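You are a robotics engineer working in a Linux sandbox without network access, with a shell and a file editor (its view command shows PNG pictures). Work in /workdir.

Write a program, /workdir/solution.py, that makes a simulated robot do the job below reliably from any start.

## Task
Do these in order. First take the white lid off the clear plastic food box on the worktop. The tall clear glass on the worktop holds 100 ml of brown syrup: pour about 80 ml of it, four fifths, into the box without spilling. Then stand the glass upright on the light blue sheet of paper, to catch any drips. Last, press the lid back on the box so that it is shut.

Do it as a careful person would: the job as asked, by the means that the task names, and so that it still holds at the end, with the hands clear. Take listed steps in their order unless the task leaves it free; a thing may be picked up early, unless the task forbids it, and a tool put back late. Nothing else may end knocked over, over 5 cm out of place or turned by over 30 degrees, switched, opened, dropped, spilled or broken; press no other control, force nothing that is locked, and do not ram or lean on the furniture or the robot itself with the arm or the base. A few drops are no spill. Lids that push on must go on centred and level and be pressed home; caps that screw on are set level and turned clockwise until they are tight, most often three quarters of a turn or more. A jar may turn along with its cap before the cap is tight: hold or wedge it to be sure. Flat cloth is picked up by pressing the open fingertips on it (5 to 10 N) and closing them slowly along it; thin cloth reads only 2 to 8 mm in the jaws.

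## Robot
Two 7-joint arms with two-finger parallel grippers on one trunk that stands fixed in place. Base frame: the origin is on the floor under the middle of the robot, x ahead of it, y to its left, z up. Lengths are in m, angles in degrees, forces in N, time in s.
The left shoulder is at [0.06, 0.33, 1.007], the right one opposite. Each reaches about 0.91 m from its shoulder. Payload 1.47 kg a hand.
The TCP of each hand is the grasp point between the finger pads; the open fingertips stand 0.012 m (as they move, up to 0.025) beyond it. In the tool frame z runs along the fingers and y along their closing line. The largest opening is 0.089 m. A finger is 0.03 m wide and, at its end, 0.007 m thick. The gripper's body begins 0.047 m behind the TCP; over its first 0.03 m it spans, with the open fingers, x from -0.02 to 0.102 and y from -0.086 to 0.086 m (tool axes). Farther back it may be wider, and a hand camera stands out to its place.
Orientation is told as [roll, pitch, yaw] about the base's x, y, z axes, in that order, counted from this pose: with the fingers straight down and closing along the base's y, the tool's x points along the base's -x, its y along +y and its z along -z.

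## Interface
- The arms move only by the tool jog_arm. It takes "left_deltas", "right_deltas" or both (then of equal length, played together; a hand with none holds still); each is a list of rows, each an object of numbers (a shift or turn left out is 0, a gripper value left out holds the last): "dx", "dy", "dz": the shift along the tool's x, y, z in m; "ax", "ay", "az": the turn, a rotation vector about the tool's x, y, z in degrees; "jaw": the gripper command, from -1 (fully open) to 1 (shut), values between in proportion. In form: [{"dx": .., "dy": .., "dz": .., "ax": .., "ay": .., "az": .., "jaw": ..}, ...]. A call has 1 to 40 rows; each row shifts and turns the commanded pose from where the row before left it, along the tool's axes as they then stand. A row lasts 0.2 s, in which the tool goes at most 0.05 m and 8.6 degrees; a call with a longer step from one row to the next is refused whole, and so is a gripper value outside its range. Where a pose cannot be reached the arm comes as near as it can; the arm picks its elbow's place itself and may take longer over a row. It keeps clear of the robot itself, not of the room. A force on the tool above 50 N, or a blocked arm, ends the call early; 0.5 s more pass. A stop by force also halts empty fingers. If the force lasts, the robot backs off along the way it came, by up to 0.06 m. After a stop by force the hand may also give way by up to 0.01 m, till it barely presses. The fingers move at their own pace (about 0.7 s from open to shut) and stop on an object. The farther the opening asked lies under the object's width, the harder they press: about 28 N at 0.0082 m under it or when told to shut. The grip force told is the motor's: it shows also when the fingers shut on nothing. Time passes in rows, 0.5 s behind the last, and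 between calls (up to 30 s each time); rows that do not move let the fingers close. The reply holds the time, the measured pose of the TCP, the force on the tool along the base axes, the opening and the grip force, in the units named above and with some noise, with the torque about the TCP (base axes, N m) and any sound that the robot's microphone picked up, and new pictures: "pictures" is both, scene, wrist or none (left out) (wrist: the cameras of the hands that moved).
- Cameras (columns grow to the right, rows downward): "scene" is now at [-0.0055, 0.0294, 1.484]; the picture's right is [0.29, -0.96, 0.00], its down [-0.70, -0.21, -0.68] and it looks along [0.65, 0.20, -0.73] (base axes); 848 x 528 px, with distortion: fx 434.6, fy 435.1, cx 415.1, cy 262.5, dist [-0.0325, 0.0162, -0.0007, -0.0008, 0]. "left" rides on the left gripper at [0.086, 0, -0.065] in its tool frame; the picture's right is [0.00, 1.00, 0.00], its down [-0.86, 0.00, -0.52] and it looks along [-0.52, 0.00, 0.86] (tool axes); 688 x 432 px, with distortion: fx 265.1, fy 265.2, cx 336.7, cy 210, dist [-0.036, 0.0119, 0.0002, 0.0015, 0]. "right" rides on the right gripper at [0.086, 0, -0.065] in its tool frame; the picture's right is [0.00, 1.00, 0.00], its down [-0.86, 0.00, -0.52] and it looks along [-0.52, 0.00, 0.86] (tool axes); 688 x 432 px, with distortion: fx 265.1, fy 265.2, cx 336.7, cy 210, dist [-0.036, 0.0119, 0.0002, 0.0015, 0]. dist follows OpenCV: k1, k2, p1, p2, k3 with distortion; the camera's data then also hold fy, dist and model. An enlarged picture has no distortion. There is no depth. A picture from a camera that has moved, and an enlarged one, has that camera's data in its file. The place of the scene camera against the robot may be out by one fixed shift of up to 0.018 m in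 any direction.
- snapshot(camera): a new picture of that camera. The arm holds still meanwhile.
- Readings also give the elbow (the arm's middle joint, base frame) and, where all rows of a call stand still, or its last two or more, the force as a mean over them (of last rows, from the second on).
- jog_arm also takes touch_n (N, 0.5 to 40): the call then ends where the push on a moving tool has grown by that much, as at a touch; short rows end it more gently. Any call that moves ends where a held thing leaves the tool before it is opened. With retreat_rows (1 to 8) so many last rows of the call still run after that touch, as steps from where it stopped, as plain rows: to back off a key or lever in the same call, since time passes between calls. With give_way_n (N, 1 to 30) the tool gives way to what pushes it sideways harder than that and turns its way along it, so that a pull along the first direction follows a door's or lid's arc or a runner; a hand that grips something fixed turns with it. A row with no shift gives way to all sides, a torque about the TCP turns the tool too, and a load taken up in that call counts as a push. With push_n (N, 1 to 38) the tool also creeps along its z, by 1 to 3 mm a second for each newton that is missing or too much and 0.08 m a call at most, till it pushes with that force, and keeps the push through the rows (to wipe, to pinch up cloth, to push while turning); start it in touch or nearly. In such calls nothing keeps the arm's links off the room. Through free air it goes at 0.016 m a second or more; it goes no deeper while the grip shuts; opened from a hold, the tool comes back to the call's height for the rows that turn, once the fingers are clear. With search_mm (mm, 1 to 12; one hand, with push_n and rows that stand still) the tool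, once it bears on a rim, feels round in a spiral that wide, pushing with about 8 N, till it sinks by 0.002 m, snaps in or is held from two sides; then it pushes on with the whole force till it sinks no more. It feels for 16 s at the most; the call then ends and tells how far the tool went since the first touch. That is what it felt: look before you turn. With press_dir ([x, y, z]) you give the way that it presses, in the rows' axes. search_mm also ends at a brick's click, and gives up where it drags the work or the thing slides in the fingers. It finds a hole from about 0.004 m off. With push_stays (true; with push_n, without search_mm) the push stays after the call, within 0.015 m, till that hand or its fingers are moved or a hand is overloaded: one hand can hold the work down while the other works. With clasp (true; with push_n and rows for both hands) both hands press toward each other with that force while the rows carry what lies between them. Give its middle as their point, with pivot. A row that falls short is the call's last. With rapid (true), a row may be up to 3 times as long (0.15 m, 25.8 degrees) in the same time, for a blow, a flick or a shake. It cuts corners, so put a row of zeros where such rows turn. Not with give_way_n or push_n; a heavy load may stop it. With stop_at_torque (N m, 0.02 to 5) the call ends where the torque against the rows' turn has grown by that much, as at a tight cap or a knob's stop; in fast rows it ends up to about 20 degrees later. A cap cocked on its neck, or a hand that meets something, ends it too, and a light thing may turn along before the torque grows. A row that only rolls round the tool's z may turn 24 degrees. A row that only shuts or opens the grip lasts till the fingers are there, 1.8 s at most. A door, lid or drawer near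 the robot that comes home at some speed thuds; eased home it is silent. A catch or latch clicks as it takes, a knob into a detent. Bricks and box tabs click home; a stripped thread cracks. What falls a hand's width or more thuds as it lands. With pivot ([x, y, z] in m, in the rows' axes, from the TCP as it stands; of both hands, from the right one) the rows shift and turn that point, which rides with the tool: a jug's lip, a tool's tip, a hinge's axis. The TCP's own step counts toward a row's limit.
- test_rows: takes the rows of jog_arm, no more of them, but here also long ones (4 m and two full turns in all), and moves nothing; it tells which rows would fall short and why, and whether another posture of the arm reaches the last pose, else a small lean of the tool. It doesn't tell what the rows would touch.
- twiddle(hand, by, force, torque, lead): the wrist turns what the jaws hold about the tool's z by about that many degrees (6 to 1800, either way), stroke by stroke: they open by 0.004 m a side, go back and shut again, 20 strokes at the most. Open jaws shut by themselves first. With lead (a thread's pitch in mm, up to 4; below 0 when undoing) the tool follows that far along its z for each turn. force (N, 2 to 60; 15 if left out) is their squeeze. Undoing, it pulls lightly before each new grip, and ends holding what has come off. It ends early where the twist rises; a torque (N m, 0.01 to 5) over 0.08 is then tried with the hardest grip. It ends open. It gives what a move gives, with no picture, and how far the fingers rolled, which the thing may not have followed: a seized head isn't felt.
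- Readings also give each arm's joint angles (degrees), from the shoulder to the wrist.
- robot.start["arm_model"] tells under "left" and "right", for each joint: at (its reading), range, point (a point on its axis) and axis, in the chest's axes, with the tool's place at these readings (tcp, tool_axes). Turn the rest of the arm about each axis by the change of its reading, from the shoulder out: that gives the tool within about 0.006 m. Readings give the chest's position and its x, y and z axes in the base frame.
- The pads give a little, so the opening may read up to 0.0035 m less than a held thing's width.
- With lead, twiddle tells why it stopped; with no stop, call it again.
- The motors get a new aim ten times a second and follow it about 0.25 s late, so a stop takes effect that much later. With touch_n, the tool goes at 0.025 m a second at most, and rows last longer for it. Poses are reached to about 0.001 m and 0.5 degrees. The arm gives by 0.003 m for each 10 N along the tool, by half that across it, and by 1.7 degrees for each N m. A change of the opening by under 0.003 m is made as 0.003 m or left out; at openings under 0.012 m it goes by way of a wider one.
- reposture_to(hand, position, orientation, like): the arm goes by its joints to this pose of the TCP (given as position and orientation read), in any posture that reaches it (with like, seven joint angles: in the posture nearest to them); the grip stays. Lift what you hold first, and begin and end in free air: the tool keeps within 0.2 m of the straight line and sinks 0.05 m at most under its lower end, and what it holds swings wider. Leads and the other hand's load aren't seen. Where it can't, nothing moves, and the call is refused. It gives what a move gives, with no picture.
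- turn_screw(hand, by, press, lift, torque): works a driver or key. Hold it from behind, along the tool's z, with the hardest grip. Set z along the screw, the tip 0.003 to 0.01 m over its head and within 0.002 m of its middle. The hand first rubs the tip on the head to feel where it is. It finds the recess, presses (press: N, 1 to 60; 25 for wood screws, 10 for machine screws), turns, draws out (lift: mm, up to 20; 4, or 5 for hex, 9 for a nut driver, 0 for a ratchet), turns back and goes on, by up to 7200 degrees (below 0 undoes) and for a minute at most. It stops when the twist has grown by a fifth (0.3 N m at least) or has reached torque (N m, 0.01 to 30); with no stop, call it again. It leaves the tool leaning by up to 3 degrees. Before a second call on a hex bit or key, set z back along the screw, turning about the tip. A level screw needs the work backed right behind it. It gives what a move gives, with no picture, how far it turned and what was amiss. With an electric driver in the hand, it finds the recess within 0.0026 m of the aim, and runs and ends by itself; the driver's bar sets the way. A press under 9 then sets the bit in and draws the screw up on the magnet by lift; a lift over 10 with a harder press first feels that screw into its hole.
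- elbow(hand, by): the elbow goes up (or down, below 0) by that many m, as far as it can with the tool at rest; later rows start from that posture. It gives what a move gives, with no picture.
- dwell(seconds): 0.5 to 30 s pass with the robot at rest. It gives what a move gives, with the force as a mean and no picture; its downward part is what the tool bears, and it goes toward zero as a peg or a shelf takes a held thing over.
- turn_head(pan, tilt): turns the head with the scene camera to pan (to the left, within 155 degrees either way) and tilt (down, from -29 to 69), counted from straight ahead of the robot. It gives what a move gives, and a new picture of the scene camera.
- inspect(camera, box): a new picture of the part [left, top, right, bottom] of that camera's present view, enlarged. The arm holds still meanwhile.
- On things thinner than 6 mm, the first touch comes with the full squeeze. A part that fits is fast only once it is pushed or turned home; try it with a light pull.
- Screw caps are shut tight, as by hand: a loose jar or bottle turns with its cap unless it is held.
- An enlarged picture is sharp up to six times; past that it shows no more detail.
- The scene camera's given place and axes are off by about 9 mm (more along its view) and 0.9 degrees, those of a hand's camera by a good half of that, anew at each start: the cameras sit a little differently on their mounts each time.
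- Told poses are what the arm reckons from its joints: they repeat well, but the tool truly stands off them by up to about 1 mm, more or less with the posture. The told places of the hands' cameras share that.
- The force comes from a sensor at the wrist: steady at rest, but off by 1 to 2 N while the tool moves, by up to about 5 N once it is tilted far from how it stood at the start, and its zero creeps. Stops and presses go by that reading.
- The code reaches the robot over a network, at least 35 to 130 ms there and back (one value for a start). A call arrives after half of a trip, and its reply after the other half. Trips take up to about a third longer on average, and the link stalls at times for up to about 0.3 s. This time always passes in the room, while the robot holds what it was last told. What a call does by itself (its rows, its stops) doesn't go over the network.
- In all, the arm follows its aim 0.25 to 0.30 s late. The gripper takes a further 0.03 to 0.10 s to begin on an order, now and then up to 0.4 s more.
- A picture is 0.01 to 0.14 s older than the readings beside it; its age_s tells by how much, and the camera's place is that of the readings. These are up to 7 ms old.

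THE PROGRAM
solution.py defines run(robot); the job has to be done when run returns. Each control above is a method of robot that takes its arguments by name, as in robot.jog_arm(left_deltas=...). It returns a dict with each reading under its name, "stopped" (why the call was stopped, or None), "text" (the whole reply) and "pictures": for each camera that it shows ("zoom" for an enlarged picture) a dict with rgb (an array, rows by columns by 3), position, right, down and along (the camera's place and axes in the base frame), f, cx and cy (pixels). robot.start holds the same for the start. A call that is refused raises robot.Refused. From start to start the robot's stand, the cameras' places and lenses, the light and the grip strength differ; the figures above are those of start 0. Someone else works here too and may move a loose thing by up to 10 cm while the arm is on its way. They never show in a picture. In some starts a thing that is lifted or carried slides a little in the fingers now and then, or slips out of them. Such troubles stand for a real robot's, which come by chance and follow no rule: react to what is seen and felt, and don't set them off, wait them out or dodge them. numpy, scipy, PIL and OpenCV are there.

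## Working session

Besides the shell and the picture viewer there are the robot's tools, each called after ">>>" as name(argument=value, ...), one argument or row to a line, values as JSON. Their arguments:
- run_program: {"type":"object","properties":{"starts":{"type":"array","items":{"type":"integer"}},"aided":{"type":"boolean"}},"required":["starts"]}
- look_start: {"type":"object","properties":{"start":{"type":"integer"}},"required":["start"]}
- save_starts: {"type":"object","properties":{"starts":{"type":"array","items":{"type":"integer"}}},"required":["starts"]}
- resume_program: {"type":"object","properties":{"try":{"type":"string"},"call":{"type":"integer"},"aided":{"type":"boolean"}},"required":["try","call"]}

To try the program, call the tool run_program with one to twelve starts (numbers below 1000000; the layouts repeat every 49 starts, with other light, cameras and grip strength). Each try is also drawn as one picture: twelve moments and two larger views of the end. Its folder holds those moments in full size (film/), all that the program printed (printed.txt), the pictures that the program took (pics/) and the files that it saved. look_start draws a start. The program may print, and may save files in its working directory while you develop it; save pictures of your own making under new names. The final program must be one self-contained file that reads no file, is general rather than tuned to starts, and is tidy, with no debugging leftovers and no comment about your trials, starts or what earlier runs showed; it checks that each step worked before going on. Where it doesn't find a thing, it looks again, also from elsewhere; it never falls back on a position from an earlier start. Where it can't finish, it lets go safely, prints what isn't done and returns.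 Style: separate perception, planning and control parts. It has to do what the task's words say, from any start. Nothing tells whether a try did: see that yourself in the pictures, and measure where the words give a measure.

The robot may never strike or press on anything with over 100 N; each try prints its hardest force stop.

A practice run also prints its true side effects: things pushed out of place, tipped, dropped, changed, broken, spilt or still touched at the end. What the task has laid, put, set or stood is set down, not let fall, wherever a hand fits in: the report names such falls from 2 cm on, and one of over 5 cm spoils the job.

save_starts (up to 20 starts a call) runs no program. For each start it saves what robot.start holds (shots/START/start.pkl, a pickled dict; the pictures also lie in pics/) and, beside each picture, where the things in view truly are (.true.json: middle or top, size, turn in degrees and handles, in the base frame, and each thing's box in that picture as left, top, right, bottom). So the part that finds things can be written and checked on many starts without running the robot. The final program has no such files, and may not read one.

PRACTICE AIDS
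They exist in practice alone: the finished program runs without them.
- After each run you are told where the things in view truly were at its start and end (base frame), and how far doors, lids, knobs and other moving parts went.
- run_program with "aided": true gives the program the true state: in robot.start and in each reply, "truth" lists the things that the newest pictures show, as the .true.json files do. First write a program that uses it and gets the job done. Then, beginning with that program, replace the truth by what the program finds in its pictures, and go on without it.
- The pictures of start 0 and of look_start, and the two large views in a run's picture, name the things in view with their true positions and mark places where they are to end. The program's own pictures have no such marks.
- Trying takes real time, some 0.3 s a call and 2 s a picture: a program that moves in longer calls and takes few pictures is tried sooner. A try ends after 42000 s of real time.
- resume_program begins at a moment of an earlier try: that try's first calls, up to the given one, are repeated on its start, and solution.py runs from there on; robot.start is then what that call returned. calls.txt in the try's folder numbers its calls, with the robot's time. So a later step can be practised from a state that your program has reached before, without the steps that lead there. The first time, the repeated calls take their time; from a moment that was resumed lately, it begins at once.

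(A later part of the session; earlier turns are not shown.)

```bash
cd /workdir && cat src/i_lid.py
```

```text
# ======================================================================================
# Control: the lid
# ======================================================================================

class LidWork:
    """Takes the lid off and puts it back. in_hand is its pose in the left hand, or None."""

    def __init__(self, rig, lookout):
        self.rig, self.lookout = rig, lookout
        self.left, self.right = rig.left, rig.right
        self.in_hand = None
        self.last_seen = None

    @property
    def box(self):
        return self.lookout.box

    @property
    def lid(self):
        return self.left.pose @ self.in_hand

    def take_off(self):
        self.hover()
        for _ in range(TRIES):
            self.stand_by_box()
            if self.grip_box() and self.pinch_tab(self.box) and self.peel():
                break
            self.let_go_of_tab()
            self.let_go_of_box()
        else:
            raise Trouble("the lid would not come off")
        lifted = self.lift()
        self.let_go_of_box()
        for _ in range(TRIES):
            if not lifted:
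                lid = self.find_dropped()
                if lid.place[2] < self.lookout.height - 0.03:
                    return
                lifted = self.retake(lid)
            if lifted and self.park():
                return
            lifted = False
        raise Trouble("the lid keeps slipping out of the fingers")

    def hover(self):
        """Take the hands over the box's ends, from where their views finish the calibration."""
        for arm in self.rig.arms:
            arm.swing(self.box @ HOVERS[arm.name], "box")
        self.lookout.calibrate(self.box, [(0.0015, 6)])
        self.lookout.box = self.lookout.on_worktop(self.box)

    def stand_by_box(self):
        """Bring both hands down beside the box's ends, following it if it is moved meanwhile."""
        standoffs = {self.left: TAB_STANDOFF, self.right: BOX_STANDOFF}
        self.left.set_opening(TAB_OPENING)
        for _ in range(2 * TRIES):
            self.rig.move({arm: (self.box @ pose).shifted(0.1 * Z) for arm, pose in standoffs.items()})
            if not self.lookout.box_stayed(LID):
                continue
            self.rig.move({arm: self.box @ pose for arm, pose in standoffs.items()}, speed=0.12)
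            if self.lookout.box_stayed(LID):
                return
            self.rig.move({arm: arm.aim.shifted(0.1 * Z) for arm in standoffs})
        raise Trouble("the food box does not stay in its place")

    def grip_box(self):
        if self.right.touch(self.box @ BOX_HOLD, 8):
            return False
        self.right.set_opening(0)
        return self.right.grips(BOX_GRIP_WIDTH) and self.lookout.box_stayed(LID)

    def pinch_tab(self, lid):
        self.left.settle(lid @ TAB_STANDOFF.toward(TAB_HOLD, 0.6), speed=0.05)
        self.left.move(lid @ TAB_HOLD, speed=0.015)
        self.left.set_opening(0)
        self.last_seen = lid
        return self.left.grips(TAB_WIDTH)

    def peel(self):
        """Tip the box out of the lid until that pops off, and stand the box up again."""
        frame = self.right.aim @ BOX_HOLD.inverse()
        self.rig.sounds = ""
        angle = 0
        for end in (26, 30, 34):
            self.right.follow([frame @ peeled(a) for a in range(angle + 2, end + 1, 2)])
            angle = end
            if "pop" in self.rig.sounds or not self.left.grips(TAB_WIDTH):
                break
        popped = "pop" in self.rig.sounds
        if popped:
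            self.left.follow([self.left.aim.shifted(0.002 * Z)])
        self.right.follow([frame @ peeled(a) for a in np.linspace(angle, 0, 10)[1:]])
        return popped

    def lift(self):
        """Raise the pinched lid clear of the box; true if it came along."""
        self.in_hand = TAB_HOLD.inverse()
        self.left.shift(max(self.lookout.height + LID_LIFT - self.lid.place[2], 0.01) * Z, speed=0.02)
        return self.still_held()

    def still_held(self):
        """Look at how the lid sits in the fingers; false if it has left them."""
        self.last_seen = self.lid
        lid = self.left.grips(TAB_WIDTH) and self.lookout.held_lid(self.lid)
        self.in_hand = self.left.pose.inverse() @ lid if lid else None
        return bool(lid)

    def carry(self, lid, speed=0.15):
        self.left.move(lid @ self.in_hand.inverse(), speed)
        return self.still_held()

    def park(self):
        """Hold the lid low beside the box; one that droops is straightened on the worktop."""
        parking = self.box @ LID_PARKING
        drooping = droop(self.in_hand) > 6
        if drooping:
            self.left.shift(0.06 * Z, speed=0.08)
        self.left.move(Pose(np.array([*(parking @ TAB_HOLD).place[:2], self.left.aim.place[2]]),
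                            (parking @ TAB_HOLD).axes), speed=0.15)
        if drooping:
            self.left.move(parking @ propped(PINCH[2]) @ TAB_HOLD, speed=0.04, spin=10)
        self.left.move(parking @ TAB_HOLD, speed=0.06, spin=15)
        return self.still_held()

    def let_go_of_box(self):
        self.right.set_opening(WIDEST_OPENING)
        self.right.shift(-0.08 * self.box.axes[:, 1], speed=0.1)
        self.right.shift(0.13 * Z)

    def let_go_of_tab(self):
        self.in_hand = None
        self.left.set_opening(TAB_OPENING)
        self.left.shift(-0.05 * unit(self.left.aim.axes[:, 2] * [1, 1, 0]), speed=0.08)
        self.left.shift(0.06 * Z)

    def find_dropped(self):
        """Clear the fingers of a lid that they have lost, and see where it lies."""
        self.let_go_of_tab()
        return self.find_loose()

    def find_loose(self):
        for _ in range(TRIES):
            lid = self.lookout.loose_lid(self.last_seen)
            if lid:
                self.last_seen = lid
                return lid
            self.left.shift([0, 0.04, 0.03])
        raise Trouble("the lid was lost from sight")

    def retake(self, lid):
        """Pinch and lift the lid where it lies loose on the box."""
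        if (lid @ TAB_HOLD).place[2] < self.lookout.height + 0.025:
            raise Trouble("the lid's tab lies too low to be gripped")
        self.left.move((lid @ TAB_STANDOFF).shifted(0.06 * Z))
        self.left.move(lid @ TAB_STANDOFF, speed=0.1)
        return self.pinch_tab(self.find_loose()) and self.lift()

    def put_on(self):
        for _ in range(2 * TRIES):
            if self.in_hand and not self.nest():
                if self.in_hand:
                    continue
            self.let_go_of_tab()
            lid = self.find_loose()
            if self.is_seated(lid):
                break
            self.retake(lid)
        else:
            raise Trouble("the lid would not settle on the box")
        self.left.move(self.box @ HOVERS["left"].shifted(0.04 * Y))
        self.press_home()

    def nest(self):
        """Set the held lid on the box; true if it has settled over the rim."""
        if droop(self.in_hand) > 6 and not self.park():
            return False
        rise = max(self.lookout.height + LID_LIFT + 0.005 - self.lid.place[2], 0)
        if not self.carry(self.lid.shifted(rise * Z), speed=0.08):
            return False
        path = nesting_path()
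        self.lookout.box_stayed(BOX, self.lid)
        if not (self.carry(self.box @ path[0]) and self.lookout.box_stayed(BOX, self.lid)):
            return False
        if droop(self.in_hand) > 10:
            return False
        hand = self.in_hand.inverse()
        self.left.settle(self.box @ path[0] @ hand)
        self.left.follow([self.box @ lid @ hand for lid in path[1:]])
        return self.still_held() and self.is_seated(self.lid)

    def is_seated(self, lid):
        if lid.distance(self.box) < 0.03:
            self.lookout.box = self.lookout.on_worktop(lid)
        self.lookout.box_stayed(BOX, lid)
        return seated(lid, self.box)

    def press_home(self):
        """Press on the lid's middle with shut fingers, ever harder, until it snaps shut."""
        self.right.set_opening(0)
        self.right.swing(press_pose(self.box, 0.12).shifted(-0.06 * Y), "press")
        for _ in range(TRIES):
            self.lookout.box_stayed(LID)
            self.right.move(press_pose(self.box, 0.04))
            if not self.lookout.box_stayed(LID):
                continue
            self.right.move(press_pose(self.box, 0.01), speed=0.08)
            if not self.right.touch(press_pose(self.box, -0.008), 2):
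                self.right.shift(0.06 * Z)
                continue
            self.rig.sounds = ""
            for force in (12, 24, 32, 38):
                self.right.push(force)
                if "snap" in self.rig.sounds:
                    break
            self.right.back_off(0.1)
            if "snap" in self.rig.sounds:
                self.right.shift([0, -0.2, 0.02])
                return
        raise Trouble("the lid did not snap shut")

    def let_go(self):
        """Lay a lid that is still held on the worktop beside the box."""
        if self.in_hand and self.carry(self.lid.shifted(LID_LIFT * Z)) and self.park():
            self.left.move(self.box @ LID_PARKING @ propped(0.027) @ TAB_HOLD, speed=0.04)
        if self.left.opening < TAB_OPENING - 0.005:
            self.let_go_of_tab()
        if self.right.grips(BOX_GRIP_WIDTH):
            self.let_go_of_box()
```

```bash
cd /workdir && cat src/j_glass.py
```

```text
# ======================================================================================
# Control: the glass
# ======================================================================================

class GlassWork:
    """Pours from the glass and stands it down. in_hand is its pose in the right hand, or None."""

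    def __init__(self, rig, lookout):
        self.rig, self.lookout = rig, lookout
        self.hand = rig.right
        self.in_hand = None
        self.stand = None
        self.depth = None

    @property
    def glass(self):
        return self.hand.pose @ self.in_hand

    def clear_way_to_box(self):
        """Stand the glass farther back if it is where the right hand has to go."""
        spot = self.lookout.glass_spot()
        aside = None if spot is None else out_of_the_way(spot, self.lookout.box)
        if aside is not None:
            self.secure()
            self.carry(Pose.upright(aside + CARRY_HEIGHT * Z, PICK_AZIMUTH))
            self.set_down()
            self.leave()

    def pour(self):
        self.secure()
        full, tilt = self.depth, FIRST_TILT
        for _ in range(2 * TRIES):
            self.bring_over_box()
            self.tip(tilt)
            self.secure()
            poured = 1 - self.depth / full
            if poured > POURED_SHARE - POUR_TOLERANCE:
                print(f"{poured:.0%} of the syrup is poured.")
                return
            tilt = next_tilt(tilt, poured)
        raise Trouble(f"only {poured:.0%} of the syrup would pour")

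    def secure(self):
        """See to it that the glass sits in the fingers as planned; if not, grip it anew."""
        for _ in range(TRIES):
            if self.in_hand is None:
                self.pick_up()
            if self.sits_well():
                return
            self.let_go()
        raise Trouble("the glass does not stay in the fingers")

    def sits_well(self):
        """Measure how the upright glass sits in the fingers, and how deep its syrup is."""
        for _ in range(2):
            sight = self.hand.grips(2 * GLASS_RADIUS) and sight_glass(self.rig.look("right"), self.glass)
            if sight:
                self.in_hand, self.depth = self.hand.pose.inverse() @ sight[0], sight[1]
                return self.in_hand.distance(GLASS_HOLD.inverse()) < 0.01
            self.rig.wait(1)
        return False

    def pick_up(self):
        for _ in range(2 * TRIES):
            if self.stand is None or self.hand.aim.distance(self.stand @ GLASS_HOLD) > 0.15:
                self.go_over_glass()
            if self.grip():
                return
            self.hand.set_opening(WIDEST_OPENING)
            self.hand.move(self.stand @ GLASS_STANDOFF, speed=0.1)
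            self.stand = None
        raise Trouble("the glass could not be picked up")

    def go_over_glass(self):
        """Find the glass from well above the things, where the hand also has room to roll over."""
        height = self.lookout.height + GLASS_OVERHEAD.place[2]
        self.hand.shift((height - self.hand.aim.place[2]) * Z)
        for aside in (0, -0.08, -0.08):
            self.hand.shift(aside * Y)
            spot = self.lookout.glass_spot()
            if spot is not None:
                break
        else:
            raise Trouble("the glass was not found")
        self.stand = Pose.upright(spot, PICK_AZIMUTH)
        if self.hand.aim.angle(self.stand @ GLASS_OVERHEAD) > 90:
            self.hand.swing(self.stand @ GLASS_OVERHEAD, "glass")
        else:
            self.hand.move(self.stand @ GLASS_OVERHEAD)

    def grip(self):
        """Close in on the glass by sight, grip it and lift it a little; true if that went well."""
        for share in (0, 0.33):
            self.hand.move(self.stand @ GLASS_STANDOFF.toward(GLASS_HOLD, share), speed=0.15)
            sight = sight_glass(self.rig.look("right"), self.stand)
            if sight is None or sight[0].distance(self.stand) > 0.03:
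                return False
            self.stand = self.lookout.on_worktop(sight[0])
        for share in (0.5, 1):
            self.hand.move(self.stand @ GLASS_STANDOFF.toward(GLASS_HOLD, share), speed=0.06)
        self.hand.set_opening(0)
        if not self.hand.grips(2 * GLASS_RADIUS):
            return False
        self.in_hand = GLASS_HOLD.inverse()
        self.hand.shift(CARRY_HEIGHT * Z, speed=0.05)
        return True

    def carry(self, glass, speed=0.1):
        self.hand.move(glass @ self.in_hand.inverse(), speed, spin=20)

    def bring_over_box(self):
        for _ in range(TRIES):
            self.lookout.box_stayed(BOX)
            start = pouring_pose(self.lookout.box, 0)
            if self.glass.distance(start) > 0.02:
                self.carry(self.glass.shifted((start.place[2] - self.glass.place[2]) * Z))
                self.carry(start)
                self.secure()
            if self.glass.distance(start) < 0.02 and self.lookout.box_stayed(BOX):
                return
        raise Trouble("the glass could not be brought over the box")

    def tip(self, tilt):
        """Tip the glass over the box and back, and let the syrup run down its wall."""
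        hand = self.in_hand.inverse()
        self.carry(pouring_pose(self.lookout.box, 0), speed=0.05)
        for tilts in tipping_strokes(tilt):
            self.hand.follow([pouring_pose(self.lookout.box, t) @ hand for t in tilts])
        self.rig.wait(1.5)

    def stand_on_paper(self):
        for _ in range(TRIES):
            self.secure()
            paper = self.look_for_paper()
            self.carry(Pose.upright(paper + CARRY_HEIGHT * Z, SET_AZIMUTH))
            seen = self.lookout.paper_spot()
            if seen is not None and np.linalg.norm(seen - paper) > 0.01:
                continue
            if self.sits_well():
                self.carry(Pose.upright(paper + 0.012 * Z, SET_AZIMUTH), speed=0.06)
            self.set_down()
            seen = self.lookout.paper_spot()
            sight = sight_glass(self.rig.look("right"), self.stand)
            if sight and np.linalg.norm(sight[0].place - (paper if seen is None else seen)) < 0.025:
                self.leave()
                return
        raise Trouble("the glass could not be stood on the blue paper")

    def look_for_paper(self):
        """Hold the glass aside, so that it hides nothing of the sheet."""
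        for aside in ([-0.02, -0.1], [-0.08, -0.14], [0.04, -0.18]):
            self.carry(Pose.upright(self.stand.place + [*aside, 0.08], SET_AZIMUTH))
            paper = self.lookout.paper_spot()
            if paper is not None:
                return paper
        raise Trouble("the blue paper was not found")

    def set_down(self):
        """Lower the glass till the worktop bears it, let go and draw the hand back."""
        stand = self.lookout.on_worktop(self.glass)
        if self.hand.grips(2 * GLASS_RADIUS):
            self.hand.touch(stand.shifted(-0.015 * Z) @ self.in_hand.inverse(), 3)
        self.hand.set_opening(WIDEST_OPENING)
        self.in_hand, self.stand = None, stand
        self.hand.shift(-0.1 * stand.axes[:, 0], speed=0.1)

    def leave(self):
        self.hand.shift([-0.04, -0.06, 0.12])

    def let_go(self):
        """Stand a glass that is still held back where it was picked up."""
        if self.in_hand is None:
            return
        if np.linalg.norm((self.glass.place - self.stand.place)[:2]) > 0.02:
            self.carry(Pose.upright(self.glass.place + 0.04 * Z, self.glass.yaw))
            self.carry(self.stand.shifted((self.glass.place[2] - self.stand.place[2]) * Z))
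        self.set_down()
```

```bash
cd /workdir && cat src/c_cam.py src/d_outline.py
```

```text
# ======================================================================================
# Perception: cameras and their calibration
# ======================================================================================

class View:
    """A picture with its lens and its camera's pose (axes: right, down, along)."""

    def __init__(self, camera, picture):
        self.camera = camera
        self.rgb = np.asarray(picture["rgb"])
        self.focal = np.array([picture["f"], picture.get("fy", picture["f"])], float)
        self.middle = np.array([picture["cx"], picture["cy"]], float)
        self.distortion = np.asarray(picture.get("dist", np.zeros(5)), float)
        self.told = Pose(np.asarray(picture["position"], float), Rotation.from_matrix(
            np.column_stack([picture[k] for k in ("right", "down", "along")])).as_matrix())
        self.pose = self.told

    def _distort(self, flat):
        k1, k2, p1, p2, k3 = self.distortion
        x, y = flat[..., 0], flat[..., 1]
        r = x * x + y * y
        gain = 1 + r * (k1 + r * (k2 + r * k3))
        return np.stack([x * gain + 2 * p1 * x * y + p2 * (r + 2 * x * x),
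                         y * gain + 2 * p2 * x * y + p1 * (r + 2 * y * y)], -1)

    def project(self, points):
        local = self.pose.inverse()(points)
        flat = np.clip(local[..., :2] / np.maximum(local[..., 2:], 1e-4), -3, 3)
        return self._distort(flat) * self.focal + self.middle

    def bearings(self, pixels):
        """The rays of pixels in the camera's axes, scaled to depth one."""
        seen = (np.asarray(pixels, float) - self.middle) / self.focal
        flat = seen.copy()
        for _ in range(6):
            flat += seen - self._distort(flat)
        return np.concatenate([flat, np.ones_like(flat[..., :1])], -1)

    def rays(self, pixels):
        return self.bearings(pixels) @ self.pose.axes.T

    def on_plane(self, pixels, height):
        return meet_plane(self.pose, self.bearings(pixels), height)

    def contains(self, pixels, margin=0):
        size = np.array(self.rgb.shape[1::-1])
        return np.all((pixels >= margin) & (pixels <= size - 1 - margin), axis=-1)

    def pixel_size(self, points):
        return np.linalg.norm(points - self.pose.place, axis=-1) / self.focal[0]


def meet_plane(pose, bearings, height):
    rays = bearings @ pose.axes.T
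    return pose.place + rays * ((height - pose.place[2]) / rays[..., 2:])


def sample(image, pixels):
    pixels = pixels.astype(np.float32)
    return cv2.remap(image, pixels[..., 0], pixels[..., 1], cv2.INTER_LINEAR,
                     borderMode=cv2.BORDER_REPLICATE)


def level_grid(centre, half_sizes, step):
    """Points on the level plane through centre; rows run along x and columns along y."""
    xs, ys = (centre[i] + np.arange(-half_sizes[i], half_sizes[i], step) for i in (0, 1))
    return np.stack(np.broadcast_arrays(xs[:, None], ys[None, :], centre[2]), -1)


def peak_offset(before, top, after):
    return 0.5 * (before - after) / np.minimum(before - 2 * top + after, -1e-9)


def nearest_to_rays(origins, rays):
    """The point closest to all rays (first axis), and its largest distance from one."""
    rays = rays / np.linalg.norm(rays, axis=-1, keepdims=True)
    across = np.eye(3) - rays[..., :, None] * rays[..., None, :]
    pull = np.einsum("n...ij,nj->...i", across, origins)
    point = np.linalg.solve(across.sum(0) + 1e-9 * np.eye(3), pull[..., None])[..., 0]
    misses = [np.linalg.norm(np.einsum("...ij,...j->...i", a, point - o), axis=-1)
              for a, o in zip(across, origins)]
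    return point, np.max(misses, axis=0)


def rough_worktop(first, second):
    """A point on the level surface that two views see most of, or None."""
    sift = cv2.SIFT_create(contrastThreshold=0.015)
    (spots_a, marks_a), (spots_b, marks_b) = (
        sift.detectAndCompute(cv2.cvtColor(v.rgb, cv2.COLOR_RGB2GRAY), None)
        for v in (first, second))
    if min(len(spots_a), len(spots_b)) < 20:
        return None
    pairs = [(spots_a[m.queryIdx].pt, spots_b[m.trainIdx].pt)
             for m, n in cv2.BFMatcher().knnMatch(marks_a, marks_b, k=2)
             if m.distance < 0.85 * n.distance]
    if len(pairs) < 12:
        return None
    pixels_a, pixels_b = np.array(pairs).transpose(1, 0, 2)
    points, miss = nearest_to_rays(np.array([first.pose.place, second.pose.place]),
                                   np.array([first.rays(pixels_a), second.rays(pixels_b)]))
    points = points[(miss < 0.015) & (points[:, 2] > 0.4) & (points[:, 2] < first.pose.place[2] - 0.15)]
    if len(points) < 12:
        return None
    level = np.abs(points[:, 2, None] - points[:, 2]) < 0.015
    best = level[level.sum(1).argmax()]
    return np.median(points[best], axis=0) if best.sum() >= 10 else None


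def speckle_map(view, grid):
    """The fine texture that a view shows on a level grid, and where it shows any."""
    pixels = view.project(grid)
    grey = sample(cv2.cvtColor(view.rgb, cv2.COLOR_RGB2GRAY).astype(np.float32), pixels)
    grey = np.log(grey + 10)
    fine = cv2.GaussianBlur(grey, (0, 0), 0.9) - cv2.GaussianBlur(grey, (0, 0), 3.5)
    strength = np.sqrt(cv2.GaussianBlur(fine * fine, (0, 0), 4))
    steep = unit_rows(view.pose.place - grid)[..., 2]
    return fine / (strength + 0.01), view.contains(pixels, 3) & (steep > 0.4)


def unit_rows(vectors):
    return vectors / np.linalg.norm(vectors, axis=-1, keepdims=True)


def match_speckles(map_a, map_b, reach, half=14):
    """Grid cells of one speckle map, and where the other one shows the same patches."""
    (fine_a, seen_a), (fine_b, seen_b) = map_a, map_b
    border = half + reach
    usable = ndimage.minimum_filter(seen_a & seen_b, 2 * half + 1)
    cells, twins = [], []
    for i in range(border, usable.shape[0] - border, 20):
        for j in range(border, usable.shape[1] - border, 20):
            if not usable[i, j]:
                continue
            score = cv2.matchTemplate(
                fine_b[i - border:i + border + 1, j - border:j + border + 1],
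                fine_a[i - half:i + half + 1, j - half:j + half + 1], cv2.TM_CCOEFF_NORMED)
            r, c = np.unravel_index(score.argmax(), score.shape)
            if score[r, c] < 0.65 or min(r, c) < 1 or max(r, c) > 2 * reach - 1:
                continue
            rivals = score.copy()
            rivals[max(r - 3, 0):r + 4, max(c - 3, 0):c + 4] = 0
            if rivals.max() < score[r, c] - 0.2:
                cells.append((i, j))
                twins.append((i - reach + r + peak_offset(*score[r - 1:r + 2, c]),
                              j - reach + c + peak_offset(*score[r, c - 1:c + 2])))
    return np.array(cells, float).reshape(-1, 2), np.array(twins, float).reshape(-1, 2)


class Calibration:
    """The worktop's height and how each camera sits on its mount.

    Both come from making all views agree about the speckles of the worktop.
    """

    HAND_SPREAD = [0.004, 0.004, 0.008] + [0.006] * 3
    MOUNT_SPREAD = {"left": HAND_SPREAD, "right": HAND_SPREAD, "scene": [0.015] * 6}
    POSE_SPREAD = [0.0004] * 3 + [0.0012] * 3

    def __init__(self, height):
        self.height = height
        self.mounts = {camera: np.zeros(6) for camera in self.MOUNT_SPREAD}

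    def correct(self, view):
        view.pose = view.told.nudged(self.mounts[view.camera])
        return view

    def refine(self, views, centre, rounds):
        """Adjust to the views; rounds holds (cell size, search reach in cells) for each pass.

        Returns how many matched patches tie each camera to the others.
        """
        for view in views:
            self.correct(view)
        for step, reach in rounds:
            grid = level_grid([centre[0], centre[1], self.height], (0.25, 0.42), step)
            maps = [speckle_map(view, grid) for view in views]
            ties = []
            for a, b in itertools.combinations(range(len(views)), 2):
                found = match_speckles(maps[a], maps[b], reach)
                if len(found[0]) >= 6:
                    keep = np.linspace(0, len(found[0]) - 1, min(len(found[0]), 70)).astype(int)
                    spots = (grid[0, 0] + np.pad(cells[keep] * step, ((0, 0), (0, 1)))
                             for cells in found)
                    ties.append((a, b, *(views[i].bearings(views[i].project(s))
                                         for i, s in zip((a, b), spots))))
            if ties:
                self._adjust(views, ties)
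        support = dict.fromkeys(self.mounts, 0)
        for a, b, bearings, _ in ties:
            if views[a].camera != views[b].camera:
                support[views[a].camera] += len(bearings)
                support[views[b].camera] += len(bearings)
        return support

    def _adjust(self, views, ties):
        cameras = list(self.mounts)
        spread = np.array([self.MOUNT_SPREAD[c] for c in cameras] + [self.POSE_SPREAD] * len(views))
        spread[len(cameras):][[v.camera == "scene" for v in views]] *= 0.3

        def poses(values):
            steps = values[1:].reshape(-1, 6) * spread
            return [v.told.nudged(steps[cameras.index(v.camera)] + steps[len(cameras) + i])
                    for i, v in enumerate(views)]

        def misfits(values):
            placed, height = poses(values), values[0] / 1000
            return np.concatenate([(meet_plane(placed[a], rays_a, height)
                                    - meet_plane(placed[b], rays_b, height))[:, :2]
                                   for a, b, rays_a, rays_b in ties])

        values = np.zeros(1 + spread.size)
        values[0] = self.height * 1000
        values[1:1 + 6 * len(cameras)] = (np.array(list(self.mounts.values()))
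                                          / spread[:len(cameras)]).ravel()
        prior = np.diag([0.0] + [1.0] * spread.size)
        for _ in range(10):
            miss = misfits(values)
            sizes = np.linalg.norm(miss, axis=1)
            scale = max(2 * np.median(sizes), 0.0004)
            weight = np.repeat(1 / (1 + (sizes / scale) ** 2) ** 2, 2) / 0.0005 ** 2
            slope = np.stack([(misfits(values + 0.01 * e) - miss).ravel() / 0.01
                              for e in np.eye(len(values))], 1)
            values -= np.linalg.solve(slope.T @ (weight[:, None] * slope) + prior,
                                      slope.T @ (weight * miss.ravel()) + prior @ values)
        self.height = values[0] / 1000
        self.mounts = dict(zip(cameras, values[1:].reshape(-1, 6) * spread))
        for view, pose in zip(views, poses(values)):
            view.pose = pose


# ======================================================================================
# Perception: fitting outlines
# ======================================================================================

def silhouette(view, shape, pose, spacing, covers=()):
    """The points of a shape that form its outline in a view, with their picture normals.

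    Covers are the corner points of things in front of it.
    """
    hulls = [ConvexHull(view.project(corners)) for corners in (*map(pose, shape.parts), *covers)]
    points, normals = [], []
    for part, hull in zip(shape.parts, hulls):
        loop = np.append(hull.vertices, hull.vertices[0])
        run = np.append(0, np.cumsum(np.linalg.norm(np.diff(hull.points[loop], axis=0), axis=1)))
        stations = np.arange(0, run[-1], max(spacing, run[-1] / 400))
        spots = np.column_stack([np.interp(stations, run, part[loop, i]) for i in range(3)])
        along = np.diff(hull.points[loop], axis=0)[np.searchsorted(run, stations, "right") - 1]
        pixels = view.project(pose(spots))
        free = view.contains(pixels, 6)
        for other in hulls:
            if other is not hull:
                free &= (pixels @ other.equations[:, :2].T + other.equations[:, 2]).max(1) > 0.5
        points.append(spots[free])
        normals.append(unit_rows(along[free]) @ [[0, -1], [1, 0]])
    return np.concatenate(points), np.concatenate(normals)


def edge_colours(view):
    """Colour channels in which steps of hue count more than steps of brightness."""
    red, green, blue = np.log(view.rgb.astype(np.float32) + 20).transpose(2, 0, 1)
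    return np.dstack([(red + green + blue) / 3, 1.3 * ((red + green) / 2 - blue), red - green])


def nearest_edges(colours, pixels, normals, reach, spacing):
    """How far along each normal the best edge within reach lies, and how strong it is."""
    steps = np.arange(-reach - 4, reach + 4.01, 0.5)
    lines = pixels[:, None] + steps[:, None] * normals[:, None]
    tangents = normals[:, None] @ [[0, 1], [-1, 0]]
    profile = np.mean([sample(colours, lines + share * spacing * tangents)
                       for share in (-0.4, -0.2, 0, 0.2, 0.4)], axis=0)
    profile = ndimage.gaussian_filter1d(profile, 1.3, axis=0)
    change = (ndimage.gaussian_filter1d(profile, 1.6, axis=1, order=1)
              - 0.7 * ndimage.gaussian_filter1d(profile, 5, axis=1, order=1))
    strength = np.linalg.norm(change, axis=2)
    peaks = (strength == ndimage.maximum_filter1d(strength, 3, axis=1)) & (np.abs(steps) <= reach)
    score = peaks * np.sqrt(strength) * np.exp(-0.5 * (steps / reach) ** 2)
    best = np.clip(score.argmax(1), 1, len(steps) - 2)
    rows = np.arange(len(pixels))
    fine = np.clip(peak_offset(*(strength[rows, best + k] for k in (-1, 0, 1))), -1, 1)
    return steps[best] + 0.5 * fine, strength[rows, best] * peaks[rows, best]


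STANDING = np.array([0.01, 0.01, 1e-6, 1e-6, 1e-6, 0.1])
FREE = np.array([0.01, 0.01, 0.01, 0.1, 0.1, 0.1])
FAINTEST_EDGE = 0.002


def fit_shape(views, shape, guess, spread, reach=0.006, covers=()):
    """Move a model until its silhouette lies on the views' edges.

    spread tells how far it may go in each of its six freedoms. Returns the pose and the share
    of the silhouette that has an edge under it.
    """
    colours = [edge_colours(view) for view in views]
    step, support = np.zeros(6), 0.0
    for span in np.geomspace(reach, 0.0012, 8):
        pose = guess.nudged(step)
        slopes, misses, sizes, clear = [], [], [], []
        for view, colour in zip(views, colours):
            size = view.pixel_size(pose.place)
            spacing = max(4, 0.004 / size)
            points, normals = silhouette(view, shape, pose, spacing, covers)
            if len(points) < 10:
                continue
            pixels = view.project(pose(points))
            miss, strength = nearest_edges(colour, pixels, normals, max(2.5, span / size), spacing)
            slopes.append(np.stack([((view.project(guess.nudged(step + 1e-5 * e)(points)) - pixels)
                                     * normals).sum(1) / 1e-5 for e in np.eye(6)], 1) * size)
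            misses.append(miss * size)
            sizes.append(np.full(len(miss), max(size, 0.0005)))
            clear.append(strength > FAINTEST_EDGE)
        if not slopes:
            return guess, 0.0
        slope, miss, size, clear = map(np.concatenate, (slopes, misses, sizes, clear))
        change = np.zeros(6)
        for scale in (span, span / 2, span / 3, span / 3):
            trust = clear / size ** 2 / (1 + ((miss - slope @ change) / np.maximum(scale, size)) ** 2) ** 2
            change = np.linalg.solve(slope.T @ (trust[:, None] * slope) + np.diag(spread ** -2.0),
                                     slope.T @ (trust * miss) - step / spread ** 2)
        step += change
        support = float(np.mean(clear & (np.abs(miss - slope @ change) < np.maximum(size, 0.0007))))
    return guess.nudged(step), support


def search_shape(views, shape, centre, half_sizes):
    """Likely poses of a colourless thing standing on the yellowish worktop, best first."""
    step = 0.003
    grid = level_grid(centre + Z * shape.top[0, 2], np.add(half_sizes, 0.1), step)
    maps = []
    for view in views:
        pixels = view.project(grid)
        tint = cv2.GaussianBlur(edge_colours(view)[..., 1], (0, 0),
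                                0.4 * step / view.pixel_size(centre))
        tint, seen = sample(tint, pixels), view.contains(pixels)
        if seen.any():
            tint = np.minimum(tint, np.percentile(tint[seen], 70))
            maps.append([np.clip(cv2.Sobel(tint, -1, *order), -0.3, 0.3) * seen
                         for order in ((0, 1), (1, 0))])
    if not maps:
        return []
    slopes = np.mean(maps, axis=0).astype(np.float32)
    yaws = np.arange(-90, 90, 4.0)
    scores = []
    for yaw in yaws:
        corners = (shape.top @ turn(Z, yaw).T)[:, :2] / step + 35
        stamp = np.zeros((71, 71), np.uint8)
        cv2.fillConvexPoly(stamp, np.int32(corners[:, ::-1] * 16), 255, cv2.LINE_AA, 4)
        stamp = cv2.GaussianBlur(stamp.astype(np.float32) / 255, (0, 0), 0.8)
        scores.append(-sum(cv2.filter2D(slope, -1, cv2.Sobel(stamp, -1, *order))
                           for slope, order in zip(slopes, ((0, 1), (1, 0)))))
    scores = np.array(scores)
    best = scores.max(0) * np.all(np.abs(grid - centre)[..., :2] <= half_sizes, axis=-1)
    cells = np.argwhere((best == ndimage.maximum_filter(best, 13)) & (best > 0))
    cells = sorted(map(tuple, cells), key=lambda cell: -best[cell])[:5]
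    return [Pose.upright([*grid[cell][:2], centre[2]], yaws[scores[:, cell[0], cell[1]].argmax()])
            for cell in cells]


def find_shape(views, shape, near, reach, covers=()):
    """The pose of a shape standing within reach of a pose, and its outline's support."""
    best = fit_shape(views, shape, near, STANDING, covers=covers)
    if best[1] > 0.9:
        return best
    fits = [fit_shape(views, shape, guess, STANDING, covers=covers)
            for guess in search_shape(views, shape, near.place, (reach, reach))]
    return max([best] + fits, key=lambda fit: fit[1])


def find_pinched_lid(views, expected):
    """The pose of the lid in the fingers, where it may have swung about the pinch."""
    pinch = expected(PINCH)
    best = (expected, 0.0)
    for swing in (0, 3, -3, 6, 9, -6, 12, 16, 20, 24, 28, 32):
        guess = expected.turned(expected.axes[:, 0], swing, pinch)
        best = max(best, fit_shape(views, LID, guess, FREE), key=lambda fit: fit[1])
        if best[1] > 0.85:
            break
    return fit_shape(views, LID, best[0], FREE, reach=0.003)


def find_loose_lid(views, expected, height, reach):
    """The pose of the lid lying near where it is expected: on the box, askew or on the worktop."""
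    def guesses():
        yield expected
        for drop, leans in ((0, (0, 7, -7)), (TAB_FOOT, (0,)), (TAB_FOOT / 2, (16, -16))):
            centre = np.array([*expected.place[:2], height - drop])
            for guess in search_shape(views[:1], LID, centre, (reach, reach))[:2]:
                for axis, lean in itertools.product(guess.axes.T[:2], leans):
                    yield guess.turned(axis, lean, guess(Z * LID_HOLLOW))

    best = (expected, 0.0)
    for guess in guesses():
        pose = fit_shape(views, LID, guess, 2 * FREE, reach=0.012)[0]
        best = max(best, fit_shape(views, LID, pose, FREE), key=lambda fit: fit[1])
        if best[1] > 0.88:
            break
    return best
```

```bash
cd /workdir && cat src/e_glass.py dev.py late1.py L.py pours.sh sum.sh
```

```text
# ======================================================================================
# Perception: syrup, glass and paper
# ======================================================================================

def brownness(view):
    """How much more red than blue each pixel is, against the light's own colour."""
    red, _, blue = np.log(view.rgb.astype(np.float32) + 12).transpose(2, 0, 1)
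    tint = cv2.GaussianBlur(red - blue, (0, 0), 0.7)
    return tint - np.percentile(tint[blue > np.median(blue)], 20)


def syrupness(view):
    """About one on syrup, which is brown and lets no blue through, and zero elsewhere."""
    blue = view.rgb[..., 2].astype(np.float32)
    dark = np.clip((1 - blue / np.percentile(blue, 60)) / 0.75, 0, 1)
    return dark * np.clip(brownness(view) / 0.25, 0, 1)


def blobs(mask, least):
    """The pixels (column, row) of each large enough patch in a mask."""
    count, labels, stats, _ = cv2.connectedComponentsWithStats(mask.astype(np.uint8))
    return [np.argwhere(labels == k)[:, ::-1] for k in range(1, count)
            if stats[k, cv2.CC_STAT_AREA] >= least]


def find_syrup(view, height):
    """Where the glass stands, from its dark syrup in a view from above, or None."""
    green = view.rgb[..., 1].astype(np.float32)
    rows, columns = np.mgrid[:green.shape[0]:8, :green.shape[1]:8]
    on_top = within_reach(view.on_plane(np.dstack([columns, rows]), height))
    if not on_top.any():
        return None
    dark = green < 0.42 * np.percentile(green[::8, ::8][on_top], 70)
    mask = (dark & (brownness(view) > 0.1)).astype(np.uint8)
    mask = cv2.morphologyEx(mask, cv2.MORPH_CLOSE, np.ones((3, 3)))
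    mask = cv2.morphologyEx(mask, cv2.MORPH_OPEN, np.ones((3, 3)))
    column = np.concatenate([rounded_ring(*[SYRUP_RADIUS] * 3, z) for z in (-0.02, 0.02)])
    best, best_overlap = None, 0.55
    for pixels in blobs(mask, 60):
        middle = view.on_plane(pixels.mean(0), height + GLASS_FLOOR + 0.02)
        if not within_reach(middle):
            continue
        seen = cv2.convexHull(pixels.astype(np.float32))
        expected = cv2.convexHull(view.project(middle + column).astype(np.float32))
        common = cv2.intersectConvexConvex(seen, expected)[0]
        filled = min(1.0, len(pixels) / max(cv2.contourArea(seen), 1))
        overlap = filled * common / (cv2.contourArea(seen) + cv2.contourArea(expected) - common)
        if overlap > best_overlap:
            best, best_overlap = np.array([*middle[:2], height]), overlap
    return best


def within_reach(points):
    return (np.abs(points[..., 0] - 0.62) < 0.38) & (np.abs(points[..., 1]) < 0.5)


def longest_run(flags):
    """The indices of the longest unbroken stretch of true flags."""
    labels, _ = ndimage.label(flags)
    return np.flatnonzero(labels == 1 + np.bincount(labels, minlength=2)[1:].argmax())


def strongest_step(profile, stations, rising, near):
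    """Where a profile rises (or falls) most steeply within ten stations of the index near."""
    slope = ndimage.gaussian_filter1d(profile, 1.5, order=1) * (1 if rising else -1)
    k = np.argmax(np.where(np.abs(np.arange(len(slope)) - near) <= 10, slope, -np.inf))
    k = int(np.clip(k, 1, len(stations) - 2))
    return stations[k] + np.clip(peak_offset(*slope[k - 1:k + 2]), -1, 1) * np.diff(stations)[0]


def syrup_band(view, syrup, glass, eye):
    """The heights in the glass between which syrup lies against its near wall, or None."""
    heights = np.arange(-0.015, 0.09, 0.0002)
    wall = np.array([SYRUP_RADIUS * turn(Z, a) @ unit(eye) for a in np.linspace(-50, 50, 21)])
    pixels = view.project(glass(wall[:, None] + heights[:, None] * Z))
    shown = view.contains(pixels, 1)
    usable = shown.sum(0) >= 4
    profile = np.ma.median(np.ma.array(sample(syrup, pixels), mask=~shown), axis=0)
    heights, profile = heights[usable], profile.filled(0)[usable]
    run = longest_run(profile > 0.7)
    clear = np.flatnonzero(profile[:run[0]] < 0.5) if len(run) >= 5 else []
    if len(clear) < 3:
        return None
    return (strongest_step(profile, heights, True, clear[-1]),
            strongest_step(profile, heights, False, run[-1]))


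def syrup_sides(view, syrup, glass, eye, band):
    """The bearings (rad) of the syrup's two sides, from that of the expected axis, or None."""
    reach = np.linalg.norm(eye)
    bearings = np.linspace(-0.06, 0.06, 600) / reach
    ranges = (reach * np.cos(bearings)
              - np.sqrt(np.maximum(SYRUP_RADIUS ** 2 - (reach * np.sin(bearings)) ** 2, 0)))
    wall = eye + ranges[:, None] * Rotation.from_rotvec(bearings[:, None] * Z).apply(-unit(eye))
    levels = band[0] + (band[1] - band[0]) * np.linspace(0.25, 0.75, 9)
    profile = np.median(sample(syrup, view.project(glass(wall + levels[:, None, None] * Z))), axis=0)
    solid = ndimage.binary_opening(profile > 0.55, iterations=3)
    run = longest_run(ndimage.binary_closing(solid, iterations=25))
    if not 0.045 < len(run) * 0.0002 < 0.085:
        return None
    return (strongest_step(profile, bearings, True, run[0]),
            strongest_step(profile, bearings, False, run[-1]))


def sight_glass(view, glass):
    """Measure an upright glass from close by, at its side, around where it is expected.

    Returns its pose and the depth of its syrup, or None.
    """
    syrup = syrupness(view)
    for _ in range(3):
        eye = glass.inverse()(view.pose.place) * [1, 1, 0]
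        band = syrup_band(view, syrup, glass, eye)
        sides = band and syrup_sides(view, syrup, glass, eye, band)
        if not sides:
            return None
        reach = SYRUP_RADIUS / np.sin(np.ptp(sides) / 2)
        axis = eye - reach * turn(Z, np.degrees(np.mean(sides))) @ unit(eye)
        glass = Pose(glass(axis + (band[0] - GLASS_FLOOR) * Z), glass.axes)
    return glass, band[1] - band[0]


def find_paper(view, height):
    """The middle of the light blue sheet and the share of it that shows, or None."""
    red, green, blue = np.log(view.rgb.astype(np.float32) + 12).transpose(2, 0, 1)
    mask = (blue - red > 0.2) & (green - red > 0.18) & (green > np.percentile(green, 25))
    best = None
    for pixels in blobs(cv2.morphologyEx(mask.astype(np.uint8), cv2.MORPH_OPEN, np.ones((3, 3))), 60):
        points = view.on_plane(pixels, height)
        if not within_reach(points.mean(0)):
            continue
        middle, sides, _ = cv2.minAreaRect(points[:, :2].astype(np.float32))
        share = sides[0] * sides[1] / PAPER_AREA
        if 0.4 < share < 1.4 and (best is None or abs(share - 1) < abs(best[1] - 1)):
            best = np.array([*middle, height]), share
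    return best




# ---------------- development wrapper (not part of the final program) ----------------
import pickle, sys, time, traceback, builtins
DEV=dict(POUR=False)
exec(DEV_OVERRIDES)
_LOG=[]; _F=open('trace.txt','w'); _T={}; _STATE=dict(t=0)
def _w(*a): builtins.print(*a,file=_F,flush=True)
def _where():
    f=sys._getframe(2); names=[]
    while f:
        if isinstance(f.f_locals.get('self'),(LidWork,GlassWork,Lookout)) and not f.f_code.co_name.startswith(('_','<')): names.append(f.f_code.co_name)
        f=f.f_back
    return '<'.join(names[:2])
def _r(v,k=1000,n=1): return np.round(np.asarray(v,float)*k,n).tolist()
_call=Rig.call
def _dev_call(self,control,**a):
    try: r=_call(self,control,**a)
    except Trouble as e:
        _w('REFUSED',control,_where(),e); raise
    w=_where(); _STATE['t']=r.get('t',_STATE['t'])
    if isinstance(r.get('truth'),list):
        new={t['name']:t for t in r['truth']}
        for n in('lid','food box','tall glass','craft paper'):
            if n in new:
                o=_T.get(n); t=new[n]
                if o is None or np.linalg.norm(np.subtract(o['centre'],t['centre']))>.0015 or abs((o.get('tilt') or 0)-(t.get('tilt') or 0))>1 or abs((o.get('yaw') or 0)-(t.get('yaw') or 0))>1:
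                    _w('      TRUE',n,t['centre'],t.get('yaw'),t.get('tilt'))
                _T[n]=t
    for cam,p in (r.get('pictures') or {}).items():
        p=dict(p); p['png']=cv2.imencode('.png',np.asarray(p.pop('rgb')))[1]
        _LOG.append(dict(tag=str(len(_LOG)),where=w,cam=cam,pic=p,truth=dict(_T),t=_STATE['t'],read={k:v for k,v in self.readings.items() if k.startswith(('left_','right_'))},cal=self.calibration and (self.calibration.height,dict(self.calibration.mounts))))
        _w(f'  pic {len(_LOG)-1} {cam} {w}')
    if control not in('snapshot','inspect'):
        hs=[h for h in('left','right') if h+'_deltas' in a or a.get('hand')==h] or ['right']
        for h in hs:
            arm=getattr(self,h); n=len(a.get(h+'_deltas',[]))
            _w(f"t={r['t']} {w} {control[:3]}{n} {h[0].upper()}",_r(r[h+'_position'],1000,0),'e',_r(arm.pose.place-arm.aim.place) if control=='jog_arm' else '',round(arm.pose.angle(arm.aim),1) if control=='jog_arm' else '','F',r[h+'_force'],'gap',r[h+'_finger_gap'],'J',np.round(r[h+'_joint angles']).astype(int).tolist(),(r['stopped'] or '')[:110],*[x for x in r['text'].split('\n') if x.startswith('heard')])
    return r
Rig.call=_dev_call
def _fmt(x):
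    if isinstance(x,Pose): return f'P{_r(x.place)} y{x.yaw:.1f} t{x.tilt:.1f}'
    if isinstance(x,tuple): return '('+', '.join(map(_fmt,x))+')'
    if isinstance(x,np.ndarray): return str(_r(x))
    if isinstance(x,float): return f'{x:.4f}'
    return str(x)
def _spy(name):
    f=globals()[name]
    def g(*a,**k):
        t=time.process_time(); r=f(*a,**k); _w(f'    {name} ->',_fmt(r),f'{time.process_time()-t:.1f}s'); return r
    globals()[name]=g
for _n in('rough_worktop','find_shape','find_pinched_lid','find_loose_lid','find_syrup','sight_glass','find_paper','seated'): _spy(_n)
_refine=Calibration.refine
def _dev_refine(self,*a):
    r=_refine(self,*a); _w('    calibration',round(self.height*1000,1),r); return r
Calibration.refine=_dev_refine
if not DEV['POUR']:
    def _dry(self,tilt):
        global POURED_SHARE
        POURED_SHARE=-.1
    GlassWork.tip=_dry
exec(DEV_LATE)
_run=run
def run(robot):
    t0=time.time()
    for t in robot.start.get('truth',[]):
        if t['name'] in('lid','food box','tall glass','craft paper'): _T[t['name']]=t; _w('      TRUE',t['name'],t['centre'],t.get('yaw'),t.get('tilt'))
    try: _run(robot)
    except Exception:
        _w(traceback.format_exc()); print(traceback.format_exc()[-600:])
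    finally:
        pickle.dump(_LOG,open('log.pkl','wb')); _w('real',round(time.time()-t0))
# repeated lifts and carries, to see how slips come about
_pour=GlassWork.pour
def _many(self):
    for k in range(4):
        self.secure(); s=self.stand
        self.carry(s.shifted([0,0,.045])); self.secure()
        self.carry(s.shifted([0,-.06,.045])); self.secure()
        self.carry(s.shifted([0,0,.03])); self.set_down()
    _pour(self)
GlassWork.pour=_many
_nest=LidWork.nest; _N=[0]
def _nest2(self):
    ok=_nest(self); _N[0]+=1
    if ok and _N[0]<4:
        self.let_go_of_tab()
        if self.retake(self.find_loose()): self.park()
        return False
    return ok
LidWork.nest=_nest2
import sys,pickle,time
from final import *
np.set_printoptions(precision=2,suppress=True,linewidth=160)
def load(d):
    log=pickle.load(open(('runs/'+d if not d.startswith('runs') else d)+'/log.pkl','rb'))
    def V(i):
        e=log[i]; p=dict(e['pic']); p['rgb']=cv2.imdecode(p['png'],1)
        v=View('scene' if e['cam']=='zoom' else e['cam'],p); v.e=e; v.truth=e['truth']
        if e['cal']:
            c=Calibration(e['cal'][0]); c.mounts=e['cal'][1]; c.correct(v); v.h=c.height
        return v
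    V.log=log
    return V
def hand(v,h):
    r=v.e['read']; return Pose(np.array(r[h+'_position']),Rotation.from_euler('xyz',r[h+'_orientation'],degrees=True).as_matrix()@FINGERS_DOWN)
def tile(v,W=520,label=''):
    im=cv2.resize(v.rgb[...,::-1],(W,int(W*.625)),interpolation=cv2.INTER_AREA).copy(); cv2.putText(im,label,(4,16),0,.5,(0,0,255),1); return im
def dots(v,pts,W=520,label=''):
    im=tile(v,W,label); k=W/v.rgb.shape[1]
    for q in (v.project(pts)+.5)*k-.5: cv2.circle(im,tuple(np.round(q*16).astype(int)),12,(0,0,255),-1,cv2.LINE_AA,4)
    return im
def outline(v,shape,pose,covers=()):
    return pose(silhouette(v,shape,pose,max(4,.004/v.pixel_size(pose.place)),covers)[0])
def mont(ims,cols,f='/tmp/m.png'):
    ims=list(ims)
    while len(ims)%cols: ims.append(ims[0]*0)
    cv2.imwrite(f,np.vstack([np.hstack(ims[i:i+cols]) for i in range(0,len(ims),cols)]))
if __name__=='__main__':
    cols,W=int(sys.argv[1]),int(sys.argv[2]); ims=[]
    for a in sys.argv[3:]:
        if '_' in a: V=load(a); d=a
        else: ims.append(tile(V(int(a)),W,f'{d} {a}'))
    mont(ims,cols)
#!/bin/bash
for d in "$@"; do echo $d $(grep -h "sight_glass\|jog28\|^real" $d/trace.txt | sed 's/.*sight_glass.*, 0.0\(..\)\(.\)).*/\1.\2/; s/.*jog28.*/TIP/; s/.*sight_glass -> None.*/None/' | tr '\n' ' ') '| box' $(grep -h find_shape $d/trace.txt | sed 's/.*, \(....\).*/\1/' | sort | head -3); done
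#!/bin/bash
for d in "$@"; do echo "== $d: $(cat $d/printed.txt | tr '\n' ' ' | cut -c1-200) $(tail -1 $d/trace.txt)"; done
```

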